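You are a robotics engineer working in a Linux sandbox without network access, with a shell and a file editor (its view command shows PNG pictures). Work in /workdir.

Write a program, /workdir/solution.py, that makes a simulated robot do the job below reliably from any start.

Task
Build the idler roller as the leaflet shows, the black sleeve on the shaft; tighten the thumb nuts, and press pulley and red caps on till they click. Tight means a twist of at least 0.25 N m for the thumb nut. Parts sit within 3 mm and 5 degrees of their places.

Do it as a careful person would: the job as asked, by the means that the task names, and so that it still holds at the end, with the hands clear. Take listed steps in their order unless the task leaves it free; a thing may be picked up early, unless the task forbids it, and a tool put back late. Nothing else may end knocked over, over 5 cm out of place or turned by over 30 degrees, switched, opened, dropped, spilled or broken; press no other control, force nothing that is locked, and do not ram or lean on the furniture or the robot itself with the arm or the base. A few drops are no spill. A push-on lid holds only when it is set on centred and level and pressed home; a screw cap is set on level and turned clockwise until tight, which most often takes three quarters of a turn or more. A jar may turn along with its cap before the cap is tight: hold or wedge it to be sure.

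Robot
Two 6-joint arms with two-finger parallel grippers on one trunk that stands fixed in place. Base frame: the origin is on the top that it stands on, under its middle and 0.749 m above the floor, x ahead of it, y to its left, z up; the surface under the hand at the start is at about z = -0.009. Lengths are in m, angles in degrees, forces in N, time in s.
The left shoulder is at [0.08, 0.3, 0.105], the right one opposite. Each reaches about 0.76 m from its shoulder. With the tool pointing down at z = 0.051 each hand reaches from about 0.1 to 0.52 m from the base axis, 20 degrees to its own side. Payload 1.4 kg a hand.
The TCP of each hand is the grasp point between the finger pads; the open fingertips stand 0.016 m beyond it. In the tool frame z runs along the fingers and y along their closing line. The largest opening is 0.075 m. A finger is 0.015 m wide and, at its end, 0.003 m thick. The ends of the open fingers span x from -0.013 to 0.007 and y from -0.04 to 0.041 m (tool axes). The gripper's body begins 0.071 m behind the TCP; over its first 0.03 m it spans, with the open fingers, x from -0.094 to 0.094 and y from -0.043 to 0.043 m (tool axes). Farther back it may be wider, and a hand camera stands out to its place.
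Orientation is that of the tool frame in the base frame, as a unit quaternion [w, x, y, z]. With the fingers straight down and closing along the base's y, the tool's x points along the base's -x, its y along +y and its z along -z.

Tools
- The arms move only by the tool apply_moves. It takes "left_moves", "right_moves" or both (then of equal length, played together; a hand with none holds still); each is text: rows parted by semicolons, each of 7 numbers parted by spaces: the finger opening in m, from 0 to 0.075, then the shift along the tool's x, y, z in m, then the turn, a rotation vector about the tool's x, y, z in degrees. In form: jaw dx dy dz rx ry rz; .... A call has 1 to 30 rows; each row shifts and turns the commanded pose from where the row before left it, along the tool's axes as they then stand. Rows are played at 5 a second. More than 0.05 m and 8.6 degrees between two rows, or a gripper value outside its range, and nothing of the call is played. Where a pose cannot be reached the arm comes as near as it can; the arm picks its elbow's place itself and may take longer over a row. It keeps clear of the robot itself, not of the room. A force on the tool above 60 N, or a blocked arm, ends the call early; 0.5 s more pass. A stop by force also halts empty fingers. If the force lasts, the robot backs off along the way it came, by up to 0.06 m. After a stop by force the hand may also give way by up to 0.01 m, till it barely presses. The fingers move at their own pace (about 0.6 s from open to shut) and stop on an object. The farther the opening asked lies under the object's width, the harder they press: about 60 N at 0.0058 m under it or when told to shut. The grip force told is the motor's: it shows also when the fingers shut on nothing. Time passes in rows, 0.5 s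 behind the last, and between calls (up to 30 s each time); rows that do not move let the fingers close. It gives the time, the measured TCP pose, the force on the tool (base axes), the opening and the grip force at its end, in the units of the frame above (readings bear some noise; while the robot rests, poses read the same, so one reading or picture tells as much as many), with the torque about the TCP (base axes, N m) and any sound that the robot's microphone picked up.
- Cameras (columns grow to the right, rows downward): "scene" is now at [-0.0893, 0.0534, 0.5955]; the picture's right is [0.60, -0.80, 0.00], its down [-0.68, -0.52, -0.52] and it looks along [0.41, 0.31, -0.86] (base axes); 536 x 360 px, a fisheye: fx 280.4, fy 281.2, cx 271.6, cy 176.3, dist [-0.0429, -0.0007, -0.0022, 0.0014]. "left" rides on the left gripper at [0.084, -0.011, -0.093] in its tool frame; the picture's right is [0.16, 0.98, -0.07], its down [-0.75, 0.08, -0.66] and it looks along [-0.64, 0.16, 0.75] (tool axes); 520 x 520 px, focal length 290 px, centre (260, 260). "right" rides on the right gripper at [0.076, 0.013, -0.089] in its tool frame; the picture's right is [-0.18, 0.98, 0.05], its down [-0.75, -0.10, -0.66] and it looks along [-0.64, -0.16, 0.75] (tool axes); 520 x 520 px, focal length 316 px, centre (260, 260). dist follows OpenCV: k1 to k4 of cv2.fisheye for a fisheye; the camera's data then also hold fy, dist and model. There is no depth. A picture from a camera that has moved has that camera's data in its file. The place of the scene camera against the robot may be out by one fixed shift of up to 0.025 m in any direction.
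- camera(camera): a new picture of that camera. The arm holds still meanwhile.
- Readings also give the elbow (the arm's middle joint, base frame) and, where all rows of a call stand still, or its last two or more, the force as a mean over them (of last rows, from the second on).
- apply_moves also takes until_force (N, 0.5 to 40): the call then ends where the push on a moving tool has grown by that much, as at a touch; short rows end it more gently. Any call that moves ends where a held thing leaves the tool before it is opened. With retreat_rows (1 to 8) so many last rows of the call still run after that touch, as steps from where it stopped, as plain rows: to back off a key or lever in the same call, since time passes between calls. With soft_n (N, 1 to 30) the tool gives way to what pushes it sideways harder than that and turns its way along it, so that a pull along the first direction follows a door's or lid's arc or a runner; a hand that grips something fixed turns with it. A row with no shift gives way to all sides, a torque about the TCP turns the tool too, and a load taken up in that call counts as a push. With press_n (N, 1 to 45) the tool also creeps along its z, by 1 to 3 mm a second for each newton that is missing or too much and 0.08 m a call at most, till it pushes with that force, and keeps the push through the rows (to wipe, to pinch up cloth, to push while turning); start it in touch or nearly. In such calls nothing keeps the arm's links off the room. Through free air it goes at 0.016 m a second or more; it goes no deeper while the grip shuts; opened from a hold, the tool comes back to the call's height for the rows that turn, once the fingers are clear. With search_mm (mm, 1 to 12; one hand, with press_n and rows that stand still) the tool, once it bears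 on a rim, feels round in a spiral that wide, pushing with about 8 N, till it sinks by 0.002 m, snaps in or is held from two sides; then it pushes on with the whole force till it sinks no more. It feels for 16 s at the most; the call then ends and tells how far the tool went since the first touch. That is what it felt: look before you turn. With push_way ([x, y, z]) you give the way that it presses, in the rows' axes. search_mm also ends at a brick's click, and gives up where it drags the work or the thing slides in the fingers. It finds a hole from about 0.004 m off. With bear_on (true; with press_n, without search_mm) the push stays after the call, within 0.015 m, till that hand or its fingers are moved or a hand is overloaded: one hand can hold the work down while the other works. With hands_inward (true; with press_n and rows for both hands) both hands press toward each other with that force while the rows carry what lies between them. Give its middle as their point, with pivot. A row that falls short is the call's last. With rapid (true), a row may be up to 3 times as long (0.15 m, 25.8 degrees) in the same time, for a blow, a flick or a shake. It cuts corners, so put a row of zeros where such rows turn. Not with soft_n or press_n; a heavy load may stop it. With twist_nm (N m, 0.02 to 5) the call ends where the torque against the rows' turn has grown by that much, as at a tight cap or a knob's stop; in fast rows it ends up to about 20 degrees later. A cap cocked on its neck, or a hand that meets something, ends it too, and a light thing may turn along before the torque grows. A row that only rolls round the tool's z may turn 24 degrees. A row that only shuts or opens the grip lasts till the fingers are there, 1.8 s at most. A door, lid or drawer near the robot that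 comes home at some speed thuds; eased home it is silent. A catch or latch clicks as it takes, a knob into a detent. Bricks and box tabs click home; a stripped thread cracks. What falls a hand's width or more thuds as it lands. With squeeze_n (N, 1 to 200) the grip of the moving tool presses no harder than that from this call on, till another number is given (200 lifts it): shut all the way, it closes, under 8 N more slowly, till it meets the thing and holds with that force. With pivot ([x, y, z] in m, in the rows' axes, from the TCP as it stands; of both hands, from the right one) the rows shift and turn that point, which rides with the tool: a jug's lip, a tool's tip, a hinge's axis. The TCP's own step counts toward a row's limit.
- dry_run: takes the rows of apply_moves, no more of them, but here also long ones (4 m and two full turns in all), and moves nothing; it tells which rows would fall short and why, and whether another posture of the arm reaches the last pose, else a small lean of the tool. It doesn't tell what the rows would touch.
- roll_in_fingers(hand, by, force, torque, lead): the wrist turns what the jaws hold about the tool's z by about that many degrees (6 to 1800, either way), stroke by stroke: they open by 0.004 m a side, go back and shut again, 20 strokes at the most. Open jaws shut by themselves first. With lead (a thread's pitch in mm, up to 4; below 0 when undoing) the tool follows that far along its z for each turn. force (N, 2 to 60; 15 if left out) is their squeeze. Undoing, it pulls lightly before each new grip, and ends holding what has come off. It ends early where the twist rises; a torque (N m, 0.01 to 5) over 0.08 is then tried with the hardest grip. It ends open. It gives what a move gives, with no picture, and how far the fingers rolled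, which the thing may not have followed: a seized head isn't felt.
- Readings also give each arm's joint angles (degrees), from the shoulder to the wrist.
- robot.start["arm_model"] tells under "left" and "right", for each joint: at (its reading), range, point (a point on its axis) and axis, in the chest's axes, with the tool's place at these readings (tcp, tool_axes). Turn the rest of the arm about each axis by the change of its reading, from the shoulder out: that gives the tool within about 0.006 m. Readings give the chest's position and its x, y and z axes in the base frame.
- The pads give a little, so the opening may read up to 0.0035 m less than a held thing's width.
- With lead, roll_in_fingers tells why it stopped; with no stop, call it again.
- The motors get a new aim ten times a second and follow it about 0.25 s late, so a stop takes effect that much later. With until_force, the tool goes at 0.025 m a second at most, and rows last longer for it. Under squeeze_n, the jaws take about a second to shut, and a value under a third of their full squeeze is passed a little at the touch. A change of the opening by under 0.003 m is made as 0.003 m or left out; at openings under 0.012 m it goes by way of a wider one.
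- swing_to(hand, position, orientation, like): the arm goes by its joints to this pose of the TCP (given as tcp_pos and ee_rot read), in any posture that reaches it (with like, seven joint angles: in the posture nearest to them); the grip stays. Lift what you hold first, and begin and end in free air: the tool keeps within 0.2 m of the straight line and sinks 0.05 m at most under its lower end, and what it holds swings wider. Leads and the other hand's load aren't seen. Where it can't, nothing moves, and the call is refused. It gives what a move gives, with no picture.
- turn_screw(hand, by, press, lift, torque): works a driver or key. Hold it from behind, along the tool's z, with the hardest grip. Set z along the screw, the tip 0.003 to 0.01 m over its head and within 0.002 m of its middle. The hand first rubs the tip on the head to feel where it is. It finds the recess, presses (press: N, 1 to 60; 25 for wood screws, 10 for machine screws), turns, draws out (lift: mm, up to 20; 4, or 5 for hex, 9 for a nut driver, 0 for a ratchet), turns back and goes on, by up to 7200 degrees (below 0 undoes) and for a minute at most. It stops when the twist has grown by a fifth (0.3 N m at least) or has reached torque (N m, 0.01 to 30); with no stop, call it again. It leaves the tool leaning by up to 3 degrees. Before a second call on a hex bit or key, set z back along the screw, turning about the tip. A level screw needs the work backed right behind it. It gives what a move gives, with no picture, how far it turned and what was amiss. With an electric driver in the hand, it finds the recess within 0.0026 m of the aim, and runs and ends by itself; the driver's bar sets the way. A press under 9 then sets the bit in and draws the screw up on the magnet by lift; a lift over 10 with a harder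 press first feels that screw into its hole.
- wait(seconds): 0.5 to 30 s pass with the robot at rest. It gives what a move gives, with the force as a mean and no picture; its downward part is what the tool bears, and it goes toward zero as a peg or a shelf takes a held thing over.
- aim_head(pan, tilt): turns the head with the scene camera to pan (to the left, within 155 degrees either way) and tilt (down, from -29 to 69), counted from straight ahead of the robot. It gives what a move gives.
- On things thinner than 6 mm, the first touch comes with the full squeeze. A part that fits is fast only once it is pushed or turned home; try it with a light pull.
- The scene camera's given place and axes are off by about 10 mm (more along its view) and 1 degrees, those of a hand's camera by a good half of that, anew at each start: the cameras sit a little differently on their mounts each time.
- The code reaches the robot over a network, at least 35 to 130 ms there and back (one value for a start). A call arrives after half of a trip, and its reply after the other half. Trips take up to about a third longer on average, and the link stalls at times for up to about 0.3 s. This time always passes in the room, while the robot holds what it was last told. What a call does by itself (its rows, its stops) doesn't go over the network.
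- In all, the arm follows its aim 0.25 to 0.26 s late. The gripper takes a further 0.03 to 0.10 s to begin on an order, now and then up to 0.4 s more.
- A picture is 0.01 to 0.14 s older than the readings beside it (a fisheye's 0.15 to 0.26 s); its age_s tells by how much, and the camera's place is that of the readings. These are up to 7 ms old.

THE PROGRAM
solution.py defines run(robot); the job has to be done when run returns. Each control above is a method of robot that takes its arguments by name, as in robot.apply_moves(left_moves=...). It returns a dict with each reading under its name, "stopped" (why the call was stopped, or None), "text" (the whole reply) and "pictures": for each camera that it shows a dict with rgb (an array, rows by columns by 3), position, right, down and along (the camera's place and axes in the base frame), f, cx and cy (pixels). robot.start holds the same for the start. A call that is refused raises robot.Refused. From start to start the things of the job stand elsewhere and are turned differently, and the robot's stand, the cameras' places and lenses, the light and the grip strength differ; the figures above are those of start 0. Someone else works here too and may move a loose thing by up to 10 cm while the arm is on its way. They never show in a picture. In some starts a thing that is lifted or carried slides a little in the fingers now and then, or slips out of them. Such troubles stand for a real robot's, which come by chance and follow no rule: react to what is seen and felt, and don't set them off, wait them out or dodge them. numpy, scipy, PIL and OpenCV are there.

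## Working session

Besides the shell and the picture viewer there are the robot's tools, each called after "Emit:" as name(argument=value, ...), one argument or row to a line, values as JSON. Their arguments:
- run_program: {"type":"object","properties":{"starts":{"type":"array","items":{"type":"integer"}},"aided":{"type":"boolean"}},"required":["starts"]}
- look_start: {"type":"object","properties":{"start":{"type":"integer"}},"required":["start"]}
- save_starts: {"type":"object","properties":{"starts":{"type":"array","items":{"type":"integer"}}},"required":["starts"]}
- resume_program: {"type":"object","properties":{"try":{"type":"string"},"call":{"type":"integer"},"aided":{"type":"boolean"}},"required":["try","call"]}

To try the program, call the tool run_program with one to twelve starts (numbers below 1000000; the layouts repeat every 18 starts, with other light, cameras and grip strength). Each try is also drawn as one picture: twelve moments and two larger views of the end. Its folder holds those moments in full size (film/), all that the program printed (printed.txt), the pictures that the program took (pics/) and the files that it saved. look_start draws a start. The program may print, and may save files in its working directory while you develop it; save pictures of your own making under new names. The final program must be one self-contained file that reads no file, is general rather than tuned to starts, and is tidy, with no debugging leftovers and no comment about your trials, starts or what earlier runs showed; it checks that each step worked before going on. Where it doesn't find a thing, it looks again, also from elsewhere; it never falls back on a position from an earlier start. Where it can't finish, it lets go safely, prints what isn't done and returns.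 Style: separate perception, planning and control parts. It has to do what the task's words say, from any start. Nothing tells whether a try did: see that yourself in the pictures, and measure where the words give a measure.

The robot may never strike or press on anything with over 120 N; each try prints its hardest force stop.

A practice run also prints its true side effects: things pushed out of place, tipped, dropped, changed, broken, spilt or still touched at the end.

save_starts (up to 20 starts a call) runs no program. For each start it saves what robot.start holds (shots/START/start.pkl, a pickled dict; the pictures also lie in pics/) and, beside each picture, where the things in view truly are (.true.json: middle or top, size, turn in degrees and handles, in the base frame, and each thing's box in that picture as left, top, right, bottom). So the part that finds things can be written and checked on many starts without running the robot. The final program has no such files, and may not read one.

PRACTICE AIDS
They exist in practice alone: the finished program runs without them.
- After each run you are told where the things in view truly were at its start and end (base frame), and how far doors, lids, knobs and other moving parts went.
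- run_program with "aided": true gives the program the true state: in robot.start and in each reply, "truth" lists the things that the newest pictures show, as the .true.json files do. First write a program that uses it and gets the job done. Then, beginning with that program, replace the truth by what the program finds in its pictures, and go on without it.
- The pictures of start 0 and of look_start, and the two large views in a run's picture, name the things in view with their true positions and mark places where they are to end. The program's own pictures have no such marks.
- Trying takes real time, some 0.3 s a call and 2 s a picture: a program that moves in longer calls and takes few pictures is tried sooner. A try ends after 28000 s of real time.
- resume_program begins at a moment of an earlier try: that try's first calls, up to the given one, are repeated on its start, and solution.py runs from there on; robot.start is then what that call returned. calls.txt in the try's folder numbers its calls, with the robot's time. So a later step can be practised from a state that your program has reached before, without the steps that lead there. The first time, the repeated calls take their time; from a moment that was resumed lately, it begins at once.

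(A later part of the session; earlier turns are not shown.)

View /workdir/v/a.png

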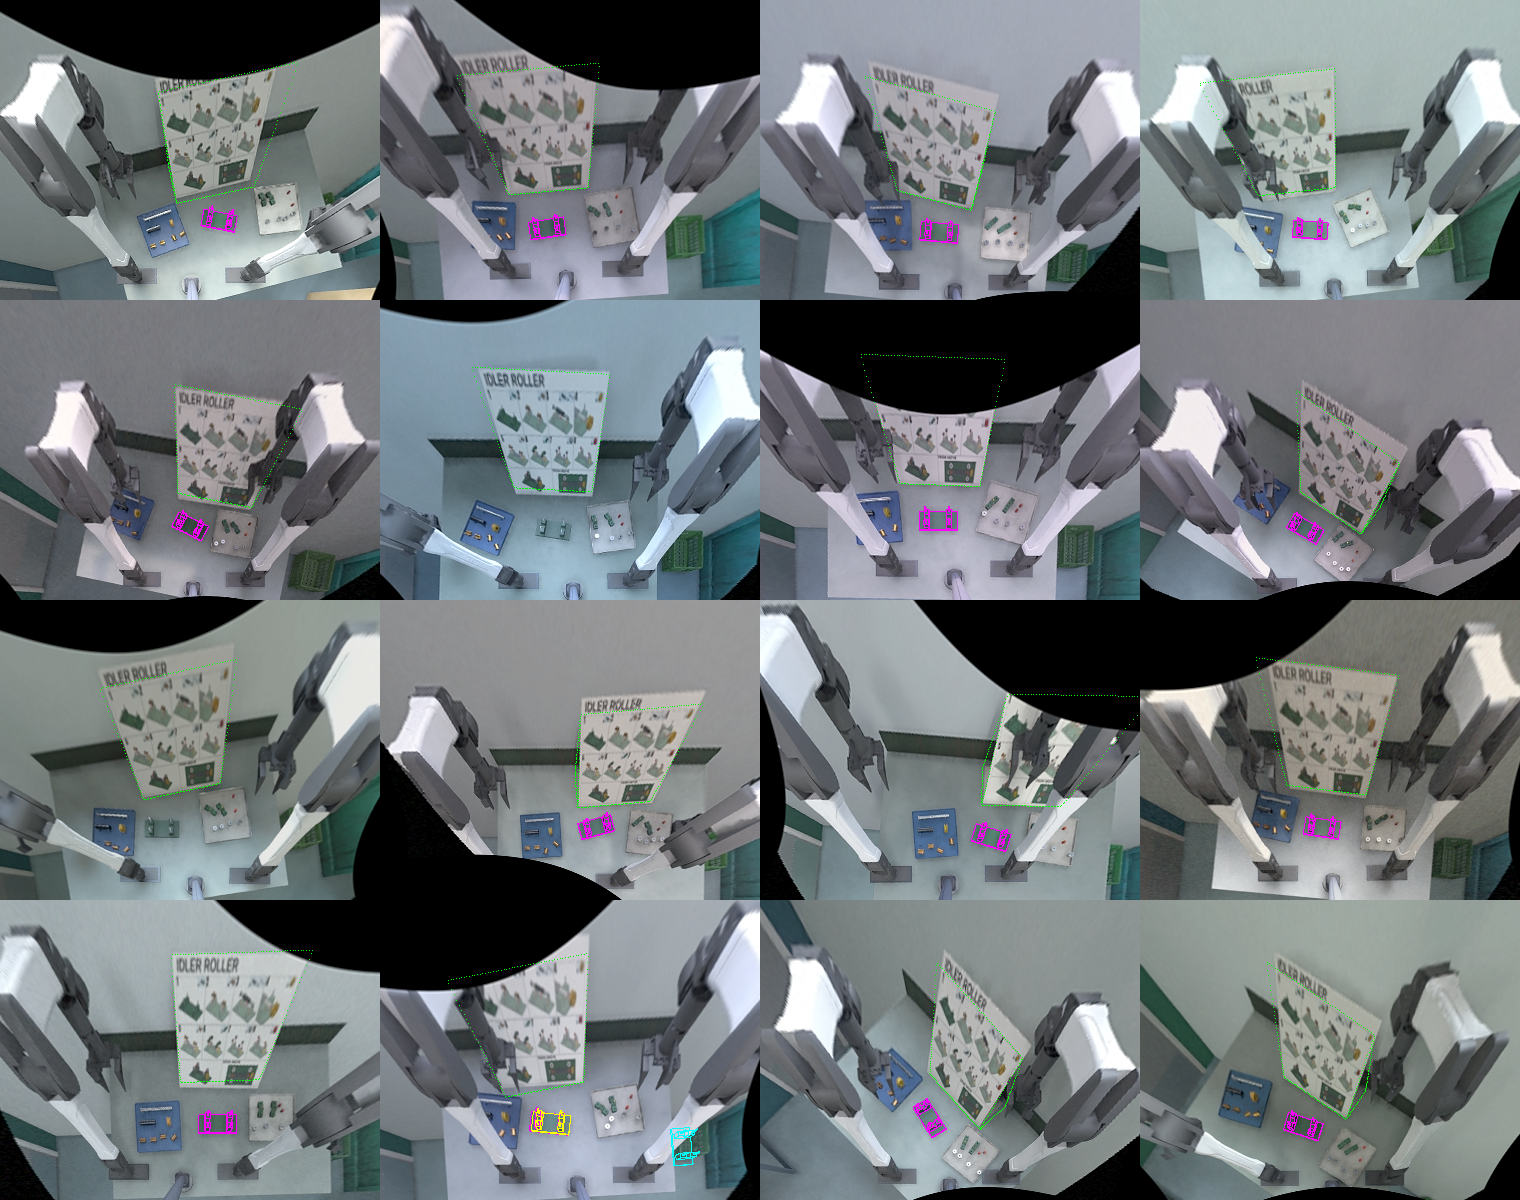

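```bash
cd /workdir; ls . src dev runs; wc -l src/*
```

```text
.:
dev
mont.py
pics
runs
sheet.py
shots
solution.py
src
start0
v

dev:
base0.py
bedfits.pkl
collect007.py
conv007.py
eng0.py
fing.pkl
fitbed.py
fitbed2.py
fitfing.py
fitfing2.py
fitfing3.py
fitfing4.py
fitparts.py
kin0.py
kinerr.py
kinerr2.py
kinpool.py
layouts.pkl
ld.py
lib.py
obs.pkl
testdet.py
testhead.py
views.pkl

runs:
002_start0
003_start5
005_start8
006_start13
006_start3
006_start4
006_start8
007_start13
007_start3
007_start8
008_start3
008_start8
009_start13
009_start3
009_start8

src:
a_geometry.py
b_solids.py
c_parts.py
d_vision.py
  160 src/a_geometry.py
  192 src/b_solids.py
  148 src/c_parts.py
  406 src/d_vision.py
  906 total
```

```bash
cd /workdir; cat src/a_geometry.py src/b_solids.py
```

```text
"""Builds the idler roller with two arms, guided by the hand cameras.

Lengths are in mm and angles in degrees; poses are 4 x 4 matrices in the base frame.
The file has five parts: models, perception, planning, control and the job.
"""
import functools
import itertools
from dataclasses import dataclass, field

import cv2
import numpy as np
from numpy.lib.stride_tricks import sliding_window_view
from scipy.optimize import least_squares
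from scipy.spatial.transform import Rotation

cv2.setNumThreads(1)


class Trouble(Exception):
    """A step did not work."""


# ======================================================================================
# Models: geometry
# ======================================================================================

X, Y, Z = np.eye(3)


def norm(v):
    return np.linalg.norm(v, axis=-1)


def unit(v):
    v = np.asarray(v, float)
    return v / np.maximum(norm(v), 1e-12)[..., None]


def rot(vector):
    """Rotation matrix of a rotation vector."""
    return cv2.Rodrigues(np.radians(np.asarray(vector, float)))[0]


def rotvec(matrix):
    return Rotation.from_matrix(matrix[:3, :3]).as_rotvec(degrees=True)


def pose(position=(0, 0, 0), matrix=np.eye(3)):
    result = np.eye(4)
    result[:3, :3], result[:3, 3] = matrix, position
    return result


def turn(vector):
    return pose(matrix=rot(vector))


def inv(frame):
    return pose(-frame[:3, :3].T @ frame[:3, 3], frame[:3, :3].T)


def apply(frame, points):
    return np.asarray(points, float) @ frame[:3, :3].T + frame[:3, 3]


def shifted(frame, shift):
    return pose(frame[:3, 3] + shift, frame[:3, :3])


def turned(frame, vector, about=None):
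    """The frame turned by a rotation vector of the base frame, about a point or itself."""
    about = frame[:3, 3] if about is None else np.asarray(about)
    return pose(about, rot(vector)) @ shifted(frame, -about)


def swing(a, b):
    """The smallest rotation vector that takes direction a to direction b."""
    axis = np.cross(a, b)
    return unit(axis) * np.degrees(np.arctan2(norm(axis), np.dot(a, b)))


def angle(a, b):
    return np.degrees(np.arccos(np.clip(unit(a) @ unit(b), -1, 1)))


def bearing(v):
    return np.degrees(np.arctan2(v[1], v[0]))


def heading(yaw):
    return rot(Z * yaw)[:, 0]


def gap(a, b):
    """Distance and angle between two poses."""
    cosine = (np.sum(a[:3, :3] * b[:3, :3]) - 1) / 2
    return norm(a[:3, 3] - b[:3, 3]), np.degrees(np.arccos(np.clip(cosine, -1, 1)))


def line(a, b, step, turn_step=6.0):
    """Poses on the straight way from a (left out) to b."""
    shift, vector = b[:3, 3] - a[:3, 3], rotvec(b @ inv(a))
    count = max(1, int(np.ceil(max(norm(shift) / step, norm(vector) / turn_step))))
    return [shifted(turned(a, vector * k / count), shift * k / count) for k in range(1, count + 1)]


# ======================================================================================
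# Models: the arms
# ======================================================================================

SIDES = {"left": 1, "right": -1}
DOWN = np.diag([-1.0, 1.0, -1.0])
JOINT_LOW = np.array([-148, -88, -88, -178, -88, -118.0])
JOINT_HIGH = np.array([148, 118, 85, -2, 88, 118.0])
JOINT_AXES = (Z, Y, Y, Y, X, Z)
LINKS = ((0, 0, 0), (20, 0, 0), (0, 0, 264), (245, 0, 60), (0, 0, -74), (0, 0, 0))
WRIST_TO_TOOL = pose((-44, 0, -166.3), DOWN)


def arm_base(side):
    return np.array([60.0, 300.0 * SIDES[side], 105.0])


def link_frames(side, joints):
    frames, frame = [], pose(arm_base(side))
    for link, axis, value in zip(LINKS, JOINT_AXES, joints):
        frame = frame @ pose(link, rot(axis * value))
        frames.append(frame)
    return frames


def forward(side, joints):
    return link_frames(side, joints)[-1] @ WRIST_TO_TOOL


def jacobian(side, joints, point):
    """Shift of a point on the hand, and turn of the hand, for a degree of each joint."""
    frames = link_frames(side, joints)
    axes = np.array([frame[:3, :3] @ axis for frame, axis in zip(frames, JOINT_AXES)])
    levers = point - np.array([frame[:3, 3] for frame in frames])
    return np.hstack([np.radians(np.cross(axes, levers)), axes]).T


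def inverse(side, tools):
    """Joint angles for a tool pose, or an array of poses; not a number where out of reach."""
    x, y, z = np.moveaxis((tools @ inv(WRIST_TO_TOOL))[..., :3, 3] - arm_base(side), -1, 0)
    yaw = np.arctan2(y, x)
    a, b, c = np.moveaxis(tools[..., :3, :3] @ DOWN, (-2, -1), (0, 1))
    a, b = np.cos(yaw) * a + np.sin(yaw) * b, np.cos(yaw) * b - np.sin(yaw) * a
    pitch, lean, roll = np.arctan2(a[2], c[2]), np.arcsin(np.clip(-b[2], -1, 1)), np.arctan2(b[0], b[1])
    out = np.hypot(x, y) - LINKS[1][0] - LINKS[4][2] * np.sin(pitch)
    up = z - LINKS[4][2] * np.cos(pitch)
    upper, fore, span = norm(LINKS[2]), norm(LINKS[3]), np.hypot(out, up)
    span = np.where((span > 50) & (span < upper + fore), span, np.nan)
    shoulder = np.arctan2(out, up) - np.arccos((upper**2 + span**2 - fore**2) / (2 * upper * span))
    elbow = (np.pi - np.arccos((upper**2 + fore**2 - span**2) / (2 * upper * fore))
             - np.arctan2(LINKS[3][0], LINKS[3][2]))
    return np.degrees(np.stack([yaw, shoulder, elbow, pitch - shoulder - elbow, lean, roll], -1))


# ======================================================================================
# Models: solids, with their edges (for the cameras) and distances (for planning)
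# ======================================================================================

ALONG_X = pose(matrix=np.array([Y, Z, X]).T)


def arc(centre, radius, start, end, count=16):
    angles = np.radians(np.linspace(start, end, count + 1))
    return list(zip(centre[0] + radius * np.cos(angles), centre[1] + radius * np.sin(angles)))


def rectangle(a0, a1, b0, b1):
    return [(a0, b0), (a1, b0), (a1, b1), (a0, b1)]


def polygon_sides(polygon):
    """Start, end, outward normal and the previous side's normal of every side."""
    start = np.array(polygon, float)
    end = np.roll(start, -1, 0)
    way = np.sign(np.sum(start[:, 0] * end[:, 1] - start[:, 1] * end[:, 0]))
    normals = unit(end - start)[:, ::-1] * [way, -way]
    return zip(start, end, normals, np.roll(normals, 1, 0))


class Outline:
    """Signed distance to a polygon, from a table."""

    CELLS = 5.0

    def __init__(self, polygon):
        polygon = np.array(polygon, float)
        self.low = polygon.min(0) - 6
        self.size = np.ceil((polygon.max(0) + 6 - self.low) * self.CELLS).astype(int)
        inside = np.zeros(self.size[::-1], np.uint8)
        corners = np.round((polygon - self.low) * self.CELLS * 16).astype(np.int32)
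        cv2.fillPoly(inside, [corners], 1, shift=4)
        self.table = (cv2.distanceTransform(1 - inside, cv2.DIST_L2, 5) + inside
                      - cv2.distanceTransform(inside, cv2.DIST_L2, 5)) / self.CELLS

    def __call__(self, a, b):
        i, j = (a - self.low[0]) * self.CELLS, (b - self.low[1]) * self.CELLS
        column, row = np.clip(i, 0, self.size[0] - 1), np.clip(j, 0, self.size[1] - 1)
        return (self.table[(row + 0.5).astype(int), (column + 0.5).astype(int)]
                + np.hypot(i - column, j - row) / self.CELLS)


class Solid:
    """Points along edges; each edge is (start, end, normal of one face, of the other)."""

    def __init__(self, edges, frame, spacing):
        start, end, first, second = (np.array(column, float) for column in zip(*edges))
        counts = np.maximum(1, np.round(norm(end - start) / spacing + 0.013)).astype(int)
        index = np.repeat(np.arange(len(counts)), counts)
        share = np.concatenate([(np.arange(count) + 0.5) / count for count in counts])
        self.points = apply(frame, start[index] + (end - start)[index] * share[:, None])
        self.tangents, self.first, self.second = (
            unit(v)[index] @ frame[:3, :3].T for v in (end - start, first, second))
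        self.lengths = (norm(end - start) / counts)[index]
        corners = apply(frame, np.vstack([start, end]))
        self.low, self.high, self.local = corners.min(0), corners.max(0), inv(frame)


class Prism(Solid):
    def __init__(self, polygon, z0, z1, frame=np.eye(4), spacing=2.0):
        edges = []
        for a, b, normal, before in polygon_sides(polygon):
            edges += [([*a, z0], [*b, z0], [*normal, 0], -Z), ([*a, z1], [*b, z1], [*normal, 0], Z),
                      ([*a, z0], [*a, z1], [*normal, 0], [*before, 0])]
        super().__init__(edges, frame, spacing)
        self.outline, self.z0, self.z1 = Outline(polygon), z0, z1

    def distance(self, points):
        x, y, z = np.moveaxis(apply(self.local, points), -1, 0)
        return np.maximum(self.outline(x, y), np.maximum(self.z0 - z, z - self.z1))


class Lathe(Solid):
    """A profile of (radius, z) turned about z, fully or through the half with y > 0."""

    def __init__(self, profile, frame=np.eye(4), half=False, facets=40, spacing=1.5):
        def at(p, t):
            return [p[0] * np.cos(t), p[0] * np.sin(t), p[1]]

        h = np.pi / facets
        angles = 2 * h * np.arange(facets // 2 if half else facets)
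        edges = []
        for a, b, normal, before in polygon_sides(profile):
            if a[0] > 0:
                edges += [(at(a, t), at(a, t + 2 * h), at(normal, t + h), at(before, t + h))
                          for t in angles]
            if a[0] + b[0] > 0 and abs(normal[0]) > 0.05:
                edges += [(at(a, t), at(b, t), at(normal, t - h), at(normal, t + h))
                          for t in angles[int(half):]]
            if half:
                edges += [(at(a, t), at(b, t), at(normal, t), -Y) for t in (0, np.pi)]
        super().__init__(edges, frame, spacing)
        self.outline, self.half = Outline([(r or -5, z) for r, z in profile]), half

    def distance(self, points):
        x, y, z = np.moveaxis(apply(self.local, points), -1, 0)
        distance = self.outline(np.hypot(x, y), z)
        return np.maximum(distance, -y) if self.half else distance


class Mouth(Solid):
    """The rim of a hole in a face that looks along z: an edge without a body."""

    def __init__(self, radius, frame):
        sides = polygon_sides(arc((0, 0), radius, 0, 342, 19))
        super().__init__([([*a, 0], [*b, 0], Z, -Z * 0) for a, b, _, _ in sides], frame, 1.5)

    def distance(self, points):
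        return np.full(points.shape[:-1], np.inf)


class Finger(Solid):
    """A finger, lofted through four rails that run from its tip to its root."""

    def __init__(self, rails):
        def normal(a, k):
            b = (a + 1) % 4
            n = np.cross(rails[b, k + 1] - rails[a, k], rails[a, k + 1] - rails[b, k])
            outward = rails[[a, b], k:k + 2].mean((0, 1)) - rails[:, k:k + 2].mean((0, 1))
            return n * np.sign(n @ outward)

        edges = [(rails[a, 0], rails[(a + 1) % 4, 0], normal(a, 0), Z) for a in range(4)]
        edges += [(rails[a, k], rails[a, k + 1], normal(a, k), normal((a - 1) % 4, k))
                  for a in range(4) for k in range(rails.shape[1] - 1)]
        super().__init__(edges, np.eye(4), 2.0)
        self.rails = rails[:, ::-1]

    def distance(self, points):
        x, y, z = np.moveaxis(points, -1, 0)
        near, far, inner, outer = (np.interp(z, self.rails[a, :, 2], self.rails[a, :, k])
                                   for a, k in ((0, 0), (3, 0), (0, 1), (1, 1)))
        return np.maximum.reduce([x - near, (far - x) * 0.7, z - self.high[2], self.low[2] - z,
                                  y - np.maximum(inner, outer), np.minimum(inner, outer) - y])


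class Shape:
    """A union of solids, scaled."""

    def __init__(self, solids, scale=1.0):
        self.solids, self.scale = solids, scale
        self.points, self.lengths, self.tangents, self.first, self.second = (
            np.concatenate([getattr(solid, name) for solid in solids])
            for name in ("points", "lengths", "tangents", "first", "second"))
        self.points = self.points * scale
        self.weights = np.minimum(self.lengths / 1.5, 1.0)
        self.sharp = np.sum(self.first * self.second, 1) < 0.6
        self.low, self.high = self.points.min(0), self.points.max(0)
        self.middle, self.radius = (self.low + self.high) / 2, norm(self.high - self.low) / 2

    def distance(self, points):
        return np.min([solid.distance(points / self.scale) for solid in self.solids], 0) * self.scale

    def hides(self, eye, points, depth=0.25):
        """Which points' lines of sight pass more than depth inside this shape."""
        points, eye = points / self.scale, eye / self.scale
        hidden = np.zeros(len(points), bool)
        ray = np.where(eye == points, 1e-9, eye - points)
        grow = max(0.0, -depth)
        for solid in self.solids:
            a, b = (solid.low - grow - points) / ray, (solid.high + grow - points) / ray
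            enter = np.maximum(np.minimum(a, b).max(1), 0)
            leave = np.minimum(np.maximum(a, b).min(1), 1)
            i = np.flatnonzero((leave > enter + 1e-3) & ~hidden)
            if len(i):
                t = enter[i, None] + (leave - enter)[i, None] * np.linspace(0.01, 0.99, 24)
                samples = points[i, None] + t[..., None] * ray[i, None]
                hidden[i] = solid.distance(samples).min(1) < -depth
        return hidden

    def contour(self, eye):
        """Indices of the points on outlines and sharp edges that are seen from eye."""
        ray = eye - self.points
        first, second = np.sum(ray * self.first, 1) > 0, np.sum(ray * self.second, 1) > 0
        index = np.flatnonzero((first != second) | (self.sharp & first))
        return index[~self.hides(eye, self.points[index])]

    @functools.lru_cache(maxsize=None)
    def _coarse_contour(self, direction):
        index = self.contour(self.middle + unit(direction) * max(220.0, 3 * self.radius))
        along = np.cumsum(self.lengths[index])
        return index[np.searchsorted(along, (np.arange(90) + 0.5) / 90 * along[-1])]

    def coarse_contour(self, eye):
        """Evenly spread contour points for about this direction of view."""
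        return self._coarse_contour(tuple(np.round(unit(eye - self.middle) * 9)))
```

```bash
cd /workdir; cat src/c_parts.py; cat dev/lib.py
```

```text
# ======================================================================================
# Models: the hand and the parts, at their nominal size
# ======================================================================================

TIP = 15.0
FINGER_RAILS = np.array([
    [(7.0, 0.0, TIP), (8.7, 0.9, -11.2), (8.2, 3.6, -51.7), (6.2, 5.3, -63.6)],
    [(7.0, 2.8, TIP), (6.8, 7.8, -11.2), (7.3, 25.1, -51.7), (6.5, 26.0, -63.6)],
    [(-5.1, 1.2, TIP), (-26.2, 4.7, -9.0), (-49.6, 12.4, -35.0), (-79.1, 21.0, -63.0)],
    [(-5.1, 0.0, TIP), (-26.2, 0.7, -9.0), (-49.6, 2.4, -35.0), (-79.1, 6.0, -63.0)]])

PEDESTAL_X, STUD_Y, AXIS_Z, STUD_TOP = 56.8, 28.0, 34.0, 60.0
SHELL_HALF, SHAFT_HALF, HEAD, SLEEVE_HALF, PULLEY_HALF = 15.2, 83.0, 4.5, 40.0, 8.1
EAR, ARCH, NIPPLE_TOP, NUT_HEIGHT, RED_HEIGHT = 11.6, 17.4, 25.1, 20.0, 12.3
TRAY_FLOOR, TRAY_RIM = 4.0, 14.0
LEAFLET_SIZE = (210.0, 96.0, 265.0)     # half width, half depth, height


@functools.lru_cache(maxsize=64)
def hand_shape(side, opening):
    half, way = opening / 2, SIDES[side]
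    fingers = [Finger((FINGER_RAILS + half * Y) * [1, sign, 1]) for sign in (1, -1)]
    plate = Prism(rectangle(-31, 6.6, way * (half - 35.6), way * (half + 23.6)), -69.8, -63.6)
    shape = Shape(fingers + [plate, Prism(rectangle(-80, -8, -47, 47), -110, -72, spacing=20)])
    x, _, z = shape.points.T
    shape.weights *= ((x > -11) | (z > -40)) * (z > -71) * np.where(shape.sharp & (z < -55), 0.4, 1)
    return shape


def mirrored(profile):
    return profile + [(radius, -z) for radius, z in reversed(profile)]


def bed_solids():
    solids = [Prism(rectangle(-99.8, 99.8, -47.8, 47.8), 0.7, 7.4, spacing=4)]
    pedestal = ([(-38.7, 8), (38.7, 8), (38.7, AXIS_Z)] + arc((0, AXIS_Z), 11.3, 0, -180)
                + [(-38.7, AXIS_Z)])
    for x in (-PEDESTAL_X, PEDESTAL_X):
        solids.append(Prism(pedestal, x - 11.8, x + 11.8, ALONG_X, spacing=2.5))
        solids += [Lathe(rectangle(0, 2.4, AXIS_Z, STUD_TOP - 1.5), pose((x, y, 0)), facets=20)
                   for y in (-STUD_Y, STUD_Y)]
    return solids


def cap_solids():
    body = ([(38.7, 0.3), (38.7, EAR)] + arc((0, 0), ARCH, 42, 138, 10)
            + [(-38.7, EAR), (-38.7, 0.3)] + arc((0, 0), 11.4, 178.5, 1.5, 12))
    nipple = [(0, ARCH - 0.2), (2.7, ARCH - 0.2), (2.7, 24.5), (2.1, NIPPLE_TOP), (0, NIPPLE_TOP)]
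    holes = [Mouth(3.25, pose((0, y, EAR - 0.25))) for y in (-STUD_Y, STUD_Y)]
    return [Prism(body, -11.8, 11.8, ALONG_X), Lathe(nipple, facets=20)] + holes


def grasps(contact, closing, approach, width, depths, tilts, aside=0.0):
    """Ways to hold a part: (contact point, tool pose from that point, width, tilt).

    The fingertips stand a depth beyond the contact, which lies aside along the tool's x.
    """
    axes = np.array([np.cross(closing, approach), closing, approach]).T
    return [(np.array(contact, float), pose(matrix=axes @ rot(Y * tilt)) @ pose((-aside, 0, depth - TIP)),
             width, tilt) for tilt in tilts for depth in depths]


SPINS = [turn(Z * spin) for spin in range(0, 360, 10)]
HALF_TURN = [np.eye(4), turn(Z * 180)]
SPINS_AND_FLIPS = SPINS + [turn(X * 180) @ spin for spin in SPINS]
TILTS = range(-50, 51, 10)


@dataclass(eq=False)
class Kind:
    """A kind of part. Its rests are the turns it can lie in, the usual ones first."""

    name: str
    colour: str
    solids: list
    symmetries: list
    rests: list
    holds: list = ()
    count: int = 1
    usual: int = 1
    size_doubt: float = 0.005   # share by which its apparent size misleads about its distance

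    def resize(self, scale):
        self.shape = shape = Shape(self.solids, scale)
        inner = np.random.default_rng(0).uniform(shape.low, shape.high, (1500, 3))
        self.core = inner[shape.distance(inner) < -0.8][:40]
        self.grasps = np.array([pose(contact * scale) @ tool for contact, tool, _, _ in self.holds])
        self.widths = np.array([width * scale for _, _, width, _ in self.holds])
        return self

    @property
    def round(self):
        return len(self.symmetries) >= len(SPINS)

    def lying(self, rest, yaw, floor):
        """The pose of the part as it lies on a floor point."""
        matrix = rot(Z * yaw) @ rot(rest)
        points = self.shape.points @ matrix.T
        return pose(floor - np.r_[(matrix @ self.shape.middle)[:2], points[:, 2].min()], matrix)

    def nearest(self, frame, other):
        """Of the poses that look the same as frame, the one turned most like other."""
        same = frame @ np.array(self.symmetries)
        best = same[np.argmax(np.sum(same[:, :3, :3] * other[:3, :3], (1, 2)))]
        if self.round:
            return pose(best[:3, 3], rot(swing(other[:3, 2], best[:3, 2])) @ other[:3, :3])
        return best


BED = Kind("bed", "green", bed_solids(), HALF_TURN, [X * 0], size_doubt=0.0015)
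SHELL = Kind(
    "shell", "bronze",
    [Lathe(mirrored([(7.4, SHELL_HALF), (14.1, SHELL_HALF), (14.85, 14.45), (14.85, 13.3),
                     (14.1, 12.6), (11.0, 12.6)]), half=True)],
    [np.eye(4), turn(Y * 180)], [X * 90, X * -90, X * 0],
    grasps((0, 8, 0), Z, Y, 30.4, (4, 2), range(-100, 101, 10))
    + grasps((0, 2, 0), X, -Y, 22.0, (1.2,), (0,), aside=-2),
    count=4, usual=2)
SHAFT = Kind(
    "shaft", "grey",
    [Lathe([(0, -SHAFT_HALF), (9.9, -SHAFT_HALF), (10.6, 0.7 - SHAFT_HALF), (10.6, 3.6 - SHAFT_HALF),
            (9.9, 4.3 - SHAFT_HALF), (6.6, 4.3 - SHAFT_HALF), (6.6, SHAFT_HALF - 1),
            (5.5, SHAFT_HALF), (0, SHAFT_HALF)], spacing=3)],
    SPINS, [X * 90], grasps((0, 0, -3), Y, X, 13.5, (6,), TILTS), size_doubt=0.03)
SLEEVE = Kind(
    "sleeve", "grey", [Lathe(mirrored([(7.2, SLEEVE_HALF), (11.6, SLEEVE_HALF), (11.8, 39.8)]), spacing=2.5)],
    SPINS_AND_FLIPS, [X * 90, X * 0], grasps((0, 0, 0), Y, X, 24.0, (11, 7), TILTS, aside=-3))
PULLEY = Kind(
    "pulley", "yellow",
    [Lathe(mirrored([(7.3, 7.3), (8.1, PULLEY_HALF), (19.8, PULLEY_HALF), (20, 7.9), (20, 6),
                     (15.3, 1.4)]), facets=56)],
    SPINS_AND_FLIPS, [X * 90, X * 0], grasps((0, 0, 0), Y, X, 40.0, (9,), TILTS, aside=-1.5))
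CAP = Kind(
    "bearing cap", "green", cap_solids(), HALF_TURN, [X * 0, Y * 90],
    grasps((0, 30, 6), X, -Z, 24.0, (4, 2), TILTS), count=2, size_doubt=0.003)
NUT = Kind(
    "thumb nut", "grey",
    [Lathe([(3.3, 0), (7.3, 0), (7.3, 10.5), (12.3, 11.1), (12.3, 19.2), (11.5, NUT_HEIGHT),
            (3.3, NUT_HEIGHT)])],
    SPINS, [X * 0, X * 90, X * 180], grasps((0, 0, 15.5), Y, -Z, 24.5, (4,), TILTS),
    count=4, size_doubt=0.03)
RED_CAP = Kind(
    "red cap", "red", [Lathe([(0, 0), (7, 0), (7, 9.9), (5, RED_HEIGHT), (0, RED_HEIGHT)], facets=32)],
    SPINS, [X * 0, X * 90, X * 180], grasps((0, 0, 6.5), Y, -Z, 14.0, (3.5, 2), TILTS),
    count=2, size_doubt=0.01)
PARTS = (SHELL, SHAFT, SLEEVE, PULLEY, CAP, NUT, RED_CAP)


import glob,pickle,time,sys
def src(*names):
    return ''.join(open(glob.glob(f'/workdir/src/{n}_*.py')[0]).read() for n in names)
def use(names,g):
    for n in names:
        f=glob.glob(f'/workdir/src/{n}_*.py')[0];exec(compile(open(f).read(),f,'exec'),g)
import numpy as np,cv2
np.set_printoptions(precision=2,suppress=True,linewidth=200)
def load(run,name='log.pkl'): return pickle.load(open(f'/workdir/runs/{run}/{name}','rb'))
def grid(ims,cols,out='/workdir/v/a.png'):
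    h=max(i.shape[0] for i in ims);w=max(i.shape[1] for i in ims)
    ims=[cv2.copyMakeBorder(np.ascontiguousarray(i),0,h-i.shape[0],0,w-i.shape[1],0) for i in ims]
    while len(ims)%cols: ims.append(np.zeros_like(ims[0]))
    cv2.imwrite(out,np.vstack([np.hstack(ims[i:i+cols]) for i in range(0,len(ims),cols)])[:,:,::-1])
def overlay(pic,items,size=260,text='',flip=True,gamma=.7,pad=1.25,full=False):
    """items: (shape,pose[,blockers])"""
    U=[]
    for it in items:
        i,_=pic.contour(*it);U.append(pic.trace(it[0],i,it[1])[1])
    u=U[0] if len(U) and len(U[0]) and not full else np.array([[0,0],pic.size]);c=(u.min(0)+u.max(0))/2;r=(u.max(0)-u.min(0)).max()/2*(1 if full else pad)+(0 if full else 4);s=size/2/r*(-1 if flip else 1)
    im=cv2.warpAffine(pic.rgb,np.array([[s,0,size/2-c[0]*s],[0,s,size/2-c[1]*s]]),(size,size),flags=cv2.INTER_CUBIC)
    im=(255*(im/255.)**gamma).astype(np.uint8)
    for u,col in zip(U,[(0,255,0),(255,0,255),(255,255,0),(0,255,255),(255,0,0)]*9):
        for p in ((u-c)*s+size/2): cv2.circle(im,tuple(np.round(p).astype(int).tolist()),0 if abs(s)<2.5 else 1,col,-1)
    cv2.putText(im,text,(3,13),0,.42,(255,255,255),3);cv2.putText(im,text,(3,13),0,.42,(200,0,0))
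    return im
def plot(series,w=500,h=300,title='',xl=None,yl=None,line=False):
    im=np.full((h,w,3),255,np.uint8);X=np.concatenate([np.asarray(s[0],float) for s in series]);Y=np.concatenate([np.asarray(s[1],float) for s in series])
    xl=xl or (X.min()-1e-9,X.max()+1e-9);yl=yl or (Y.min()-1e-9,Y.max()+1e-9)
    px=lambda x,y:(int(40+(x-xl[0])/(xl[1]-xl[0])*(w-50)),int(np.clip(h-20-(y-yl[0])/(yl[1]-yl[0])*(h-40),0,h-1)))
    for t in np.linspace(0,1,7):
        x=xl[0]+t*(xl[1]-xl[0]);y=yl[0]+t*(yl[1]-yl[0])
        cv2.line(im,px(x,yl[0]),px(x,yl[1]),(220,)*3);cv2.line(im,px(xl[0],y),px(xl[1],y),(220,)*3)
        cv2.putText(im,'%.3g'%x,(px(x,0)[0]-12,h-5),0,.35,0);cv2.putText(im,'%.3g'%y,(0,px(0,y)[1]+3),0,.35,0)
    for s,c in zip(series,[(255,0,0),(0,0,255),(0,160,0),(200,0,200),(0,0,0),(255,150,0),(0,200,200)]*5):
        P=[px(x,y) for x,y in zip(*s)]
        for p in P: cv2.circle(im,p,2,c,-1)
        if line: cv2.polylines(im,[np.array(P)],False,c)
    cv2.putText(im,title,(50,14),0,.5,0);return im
```

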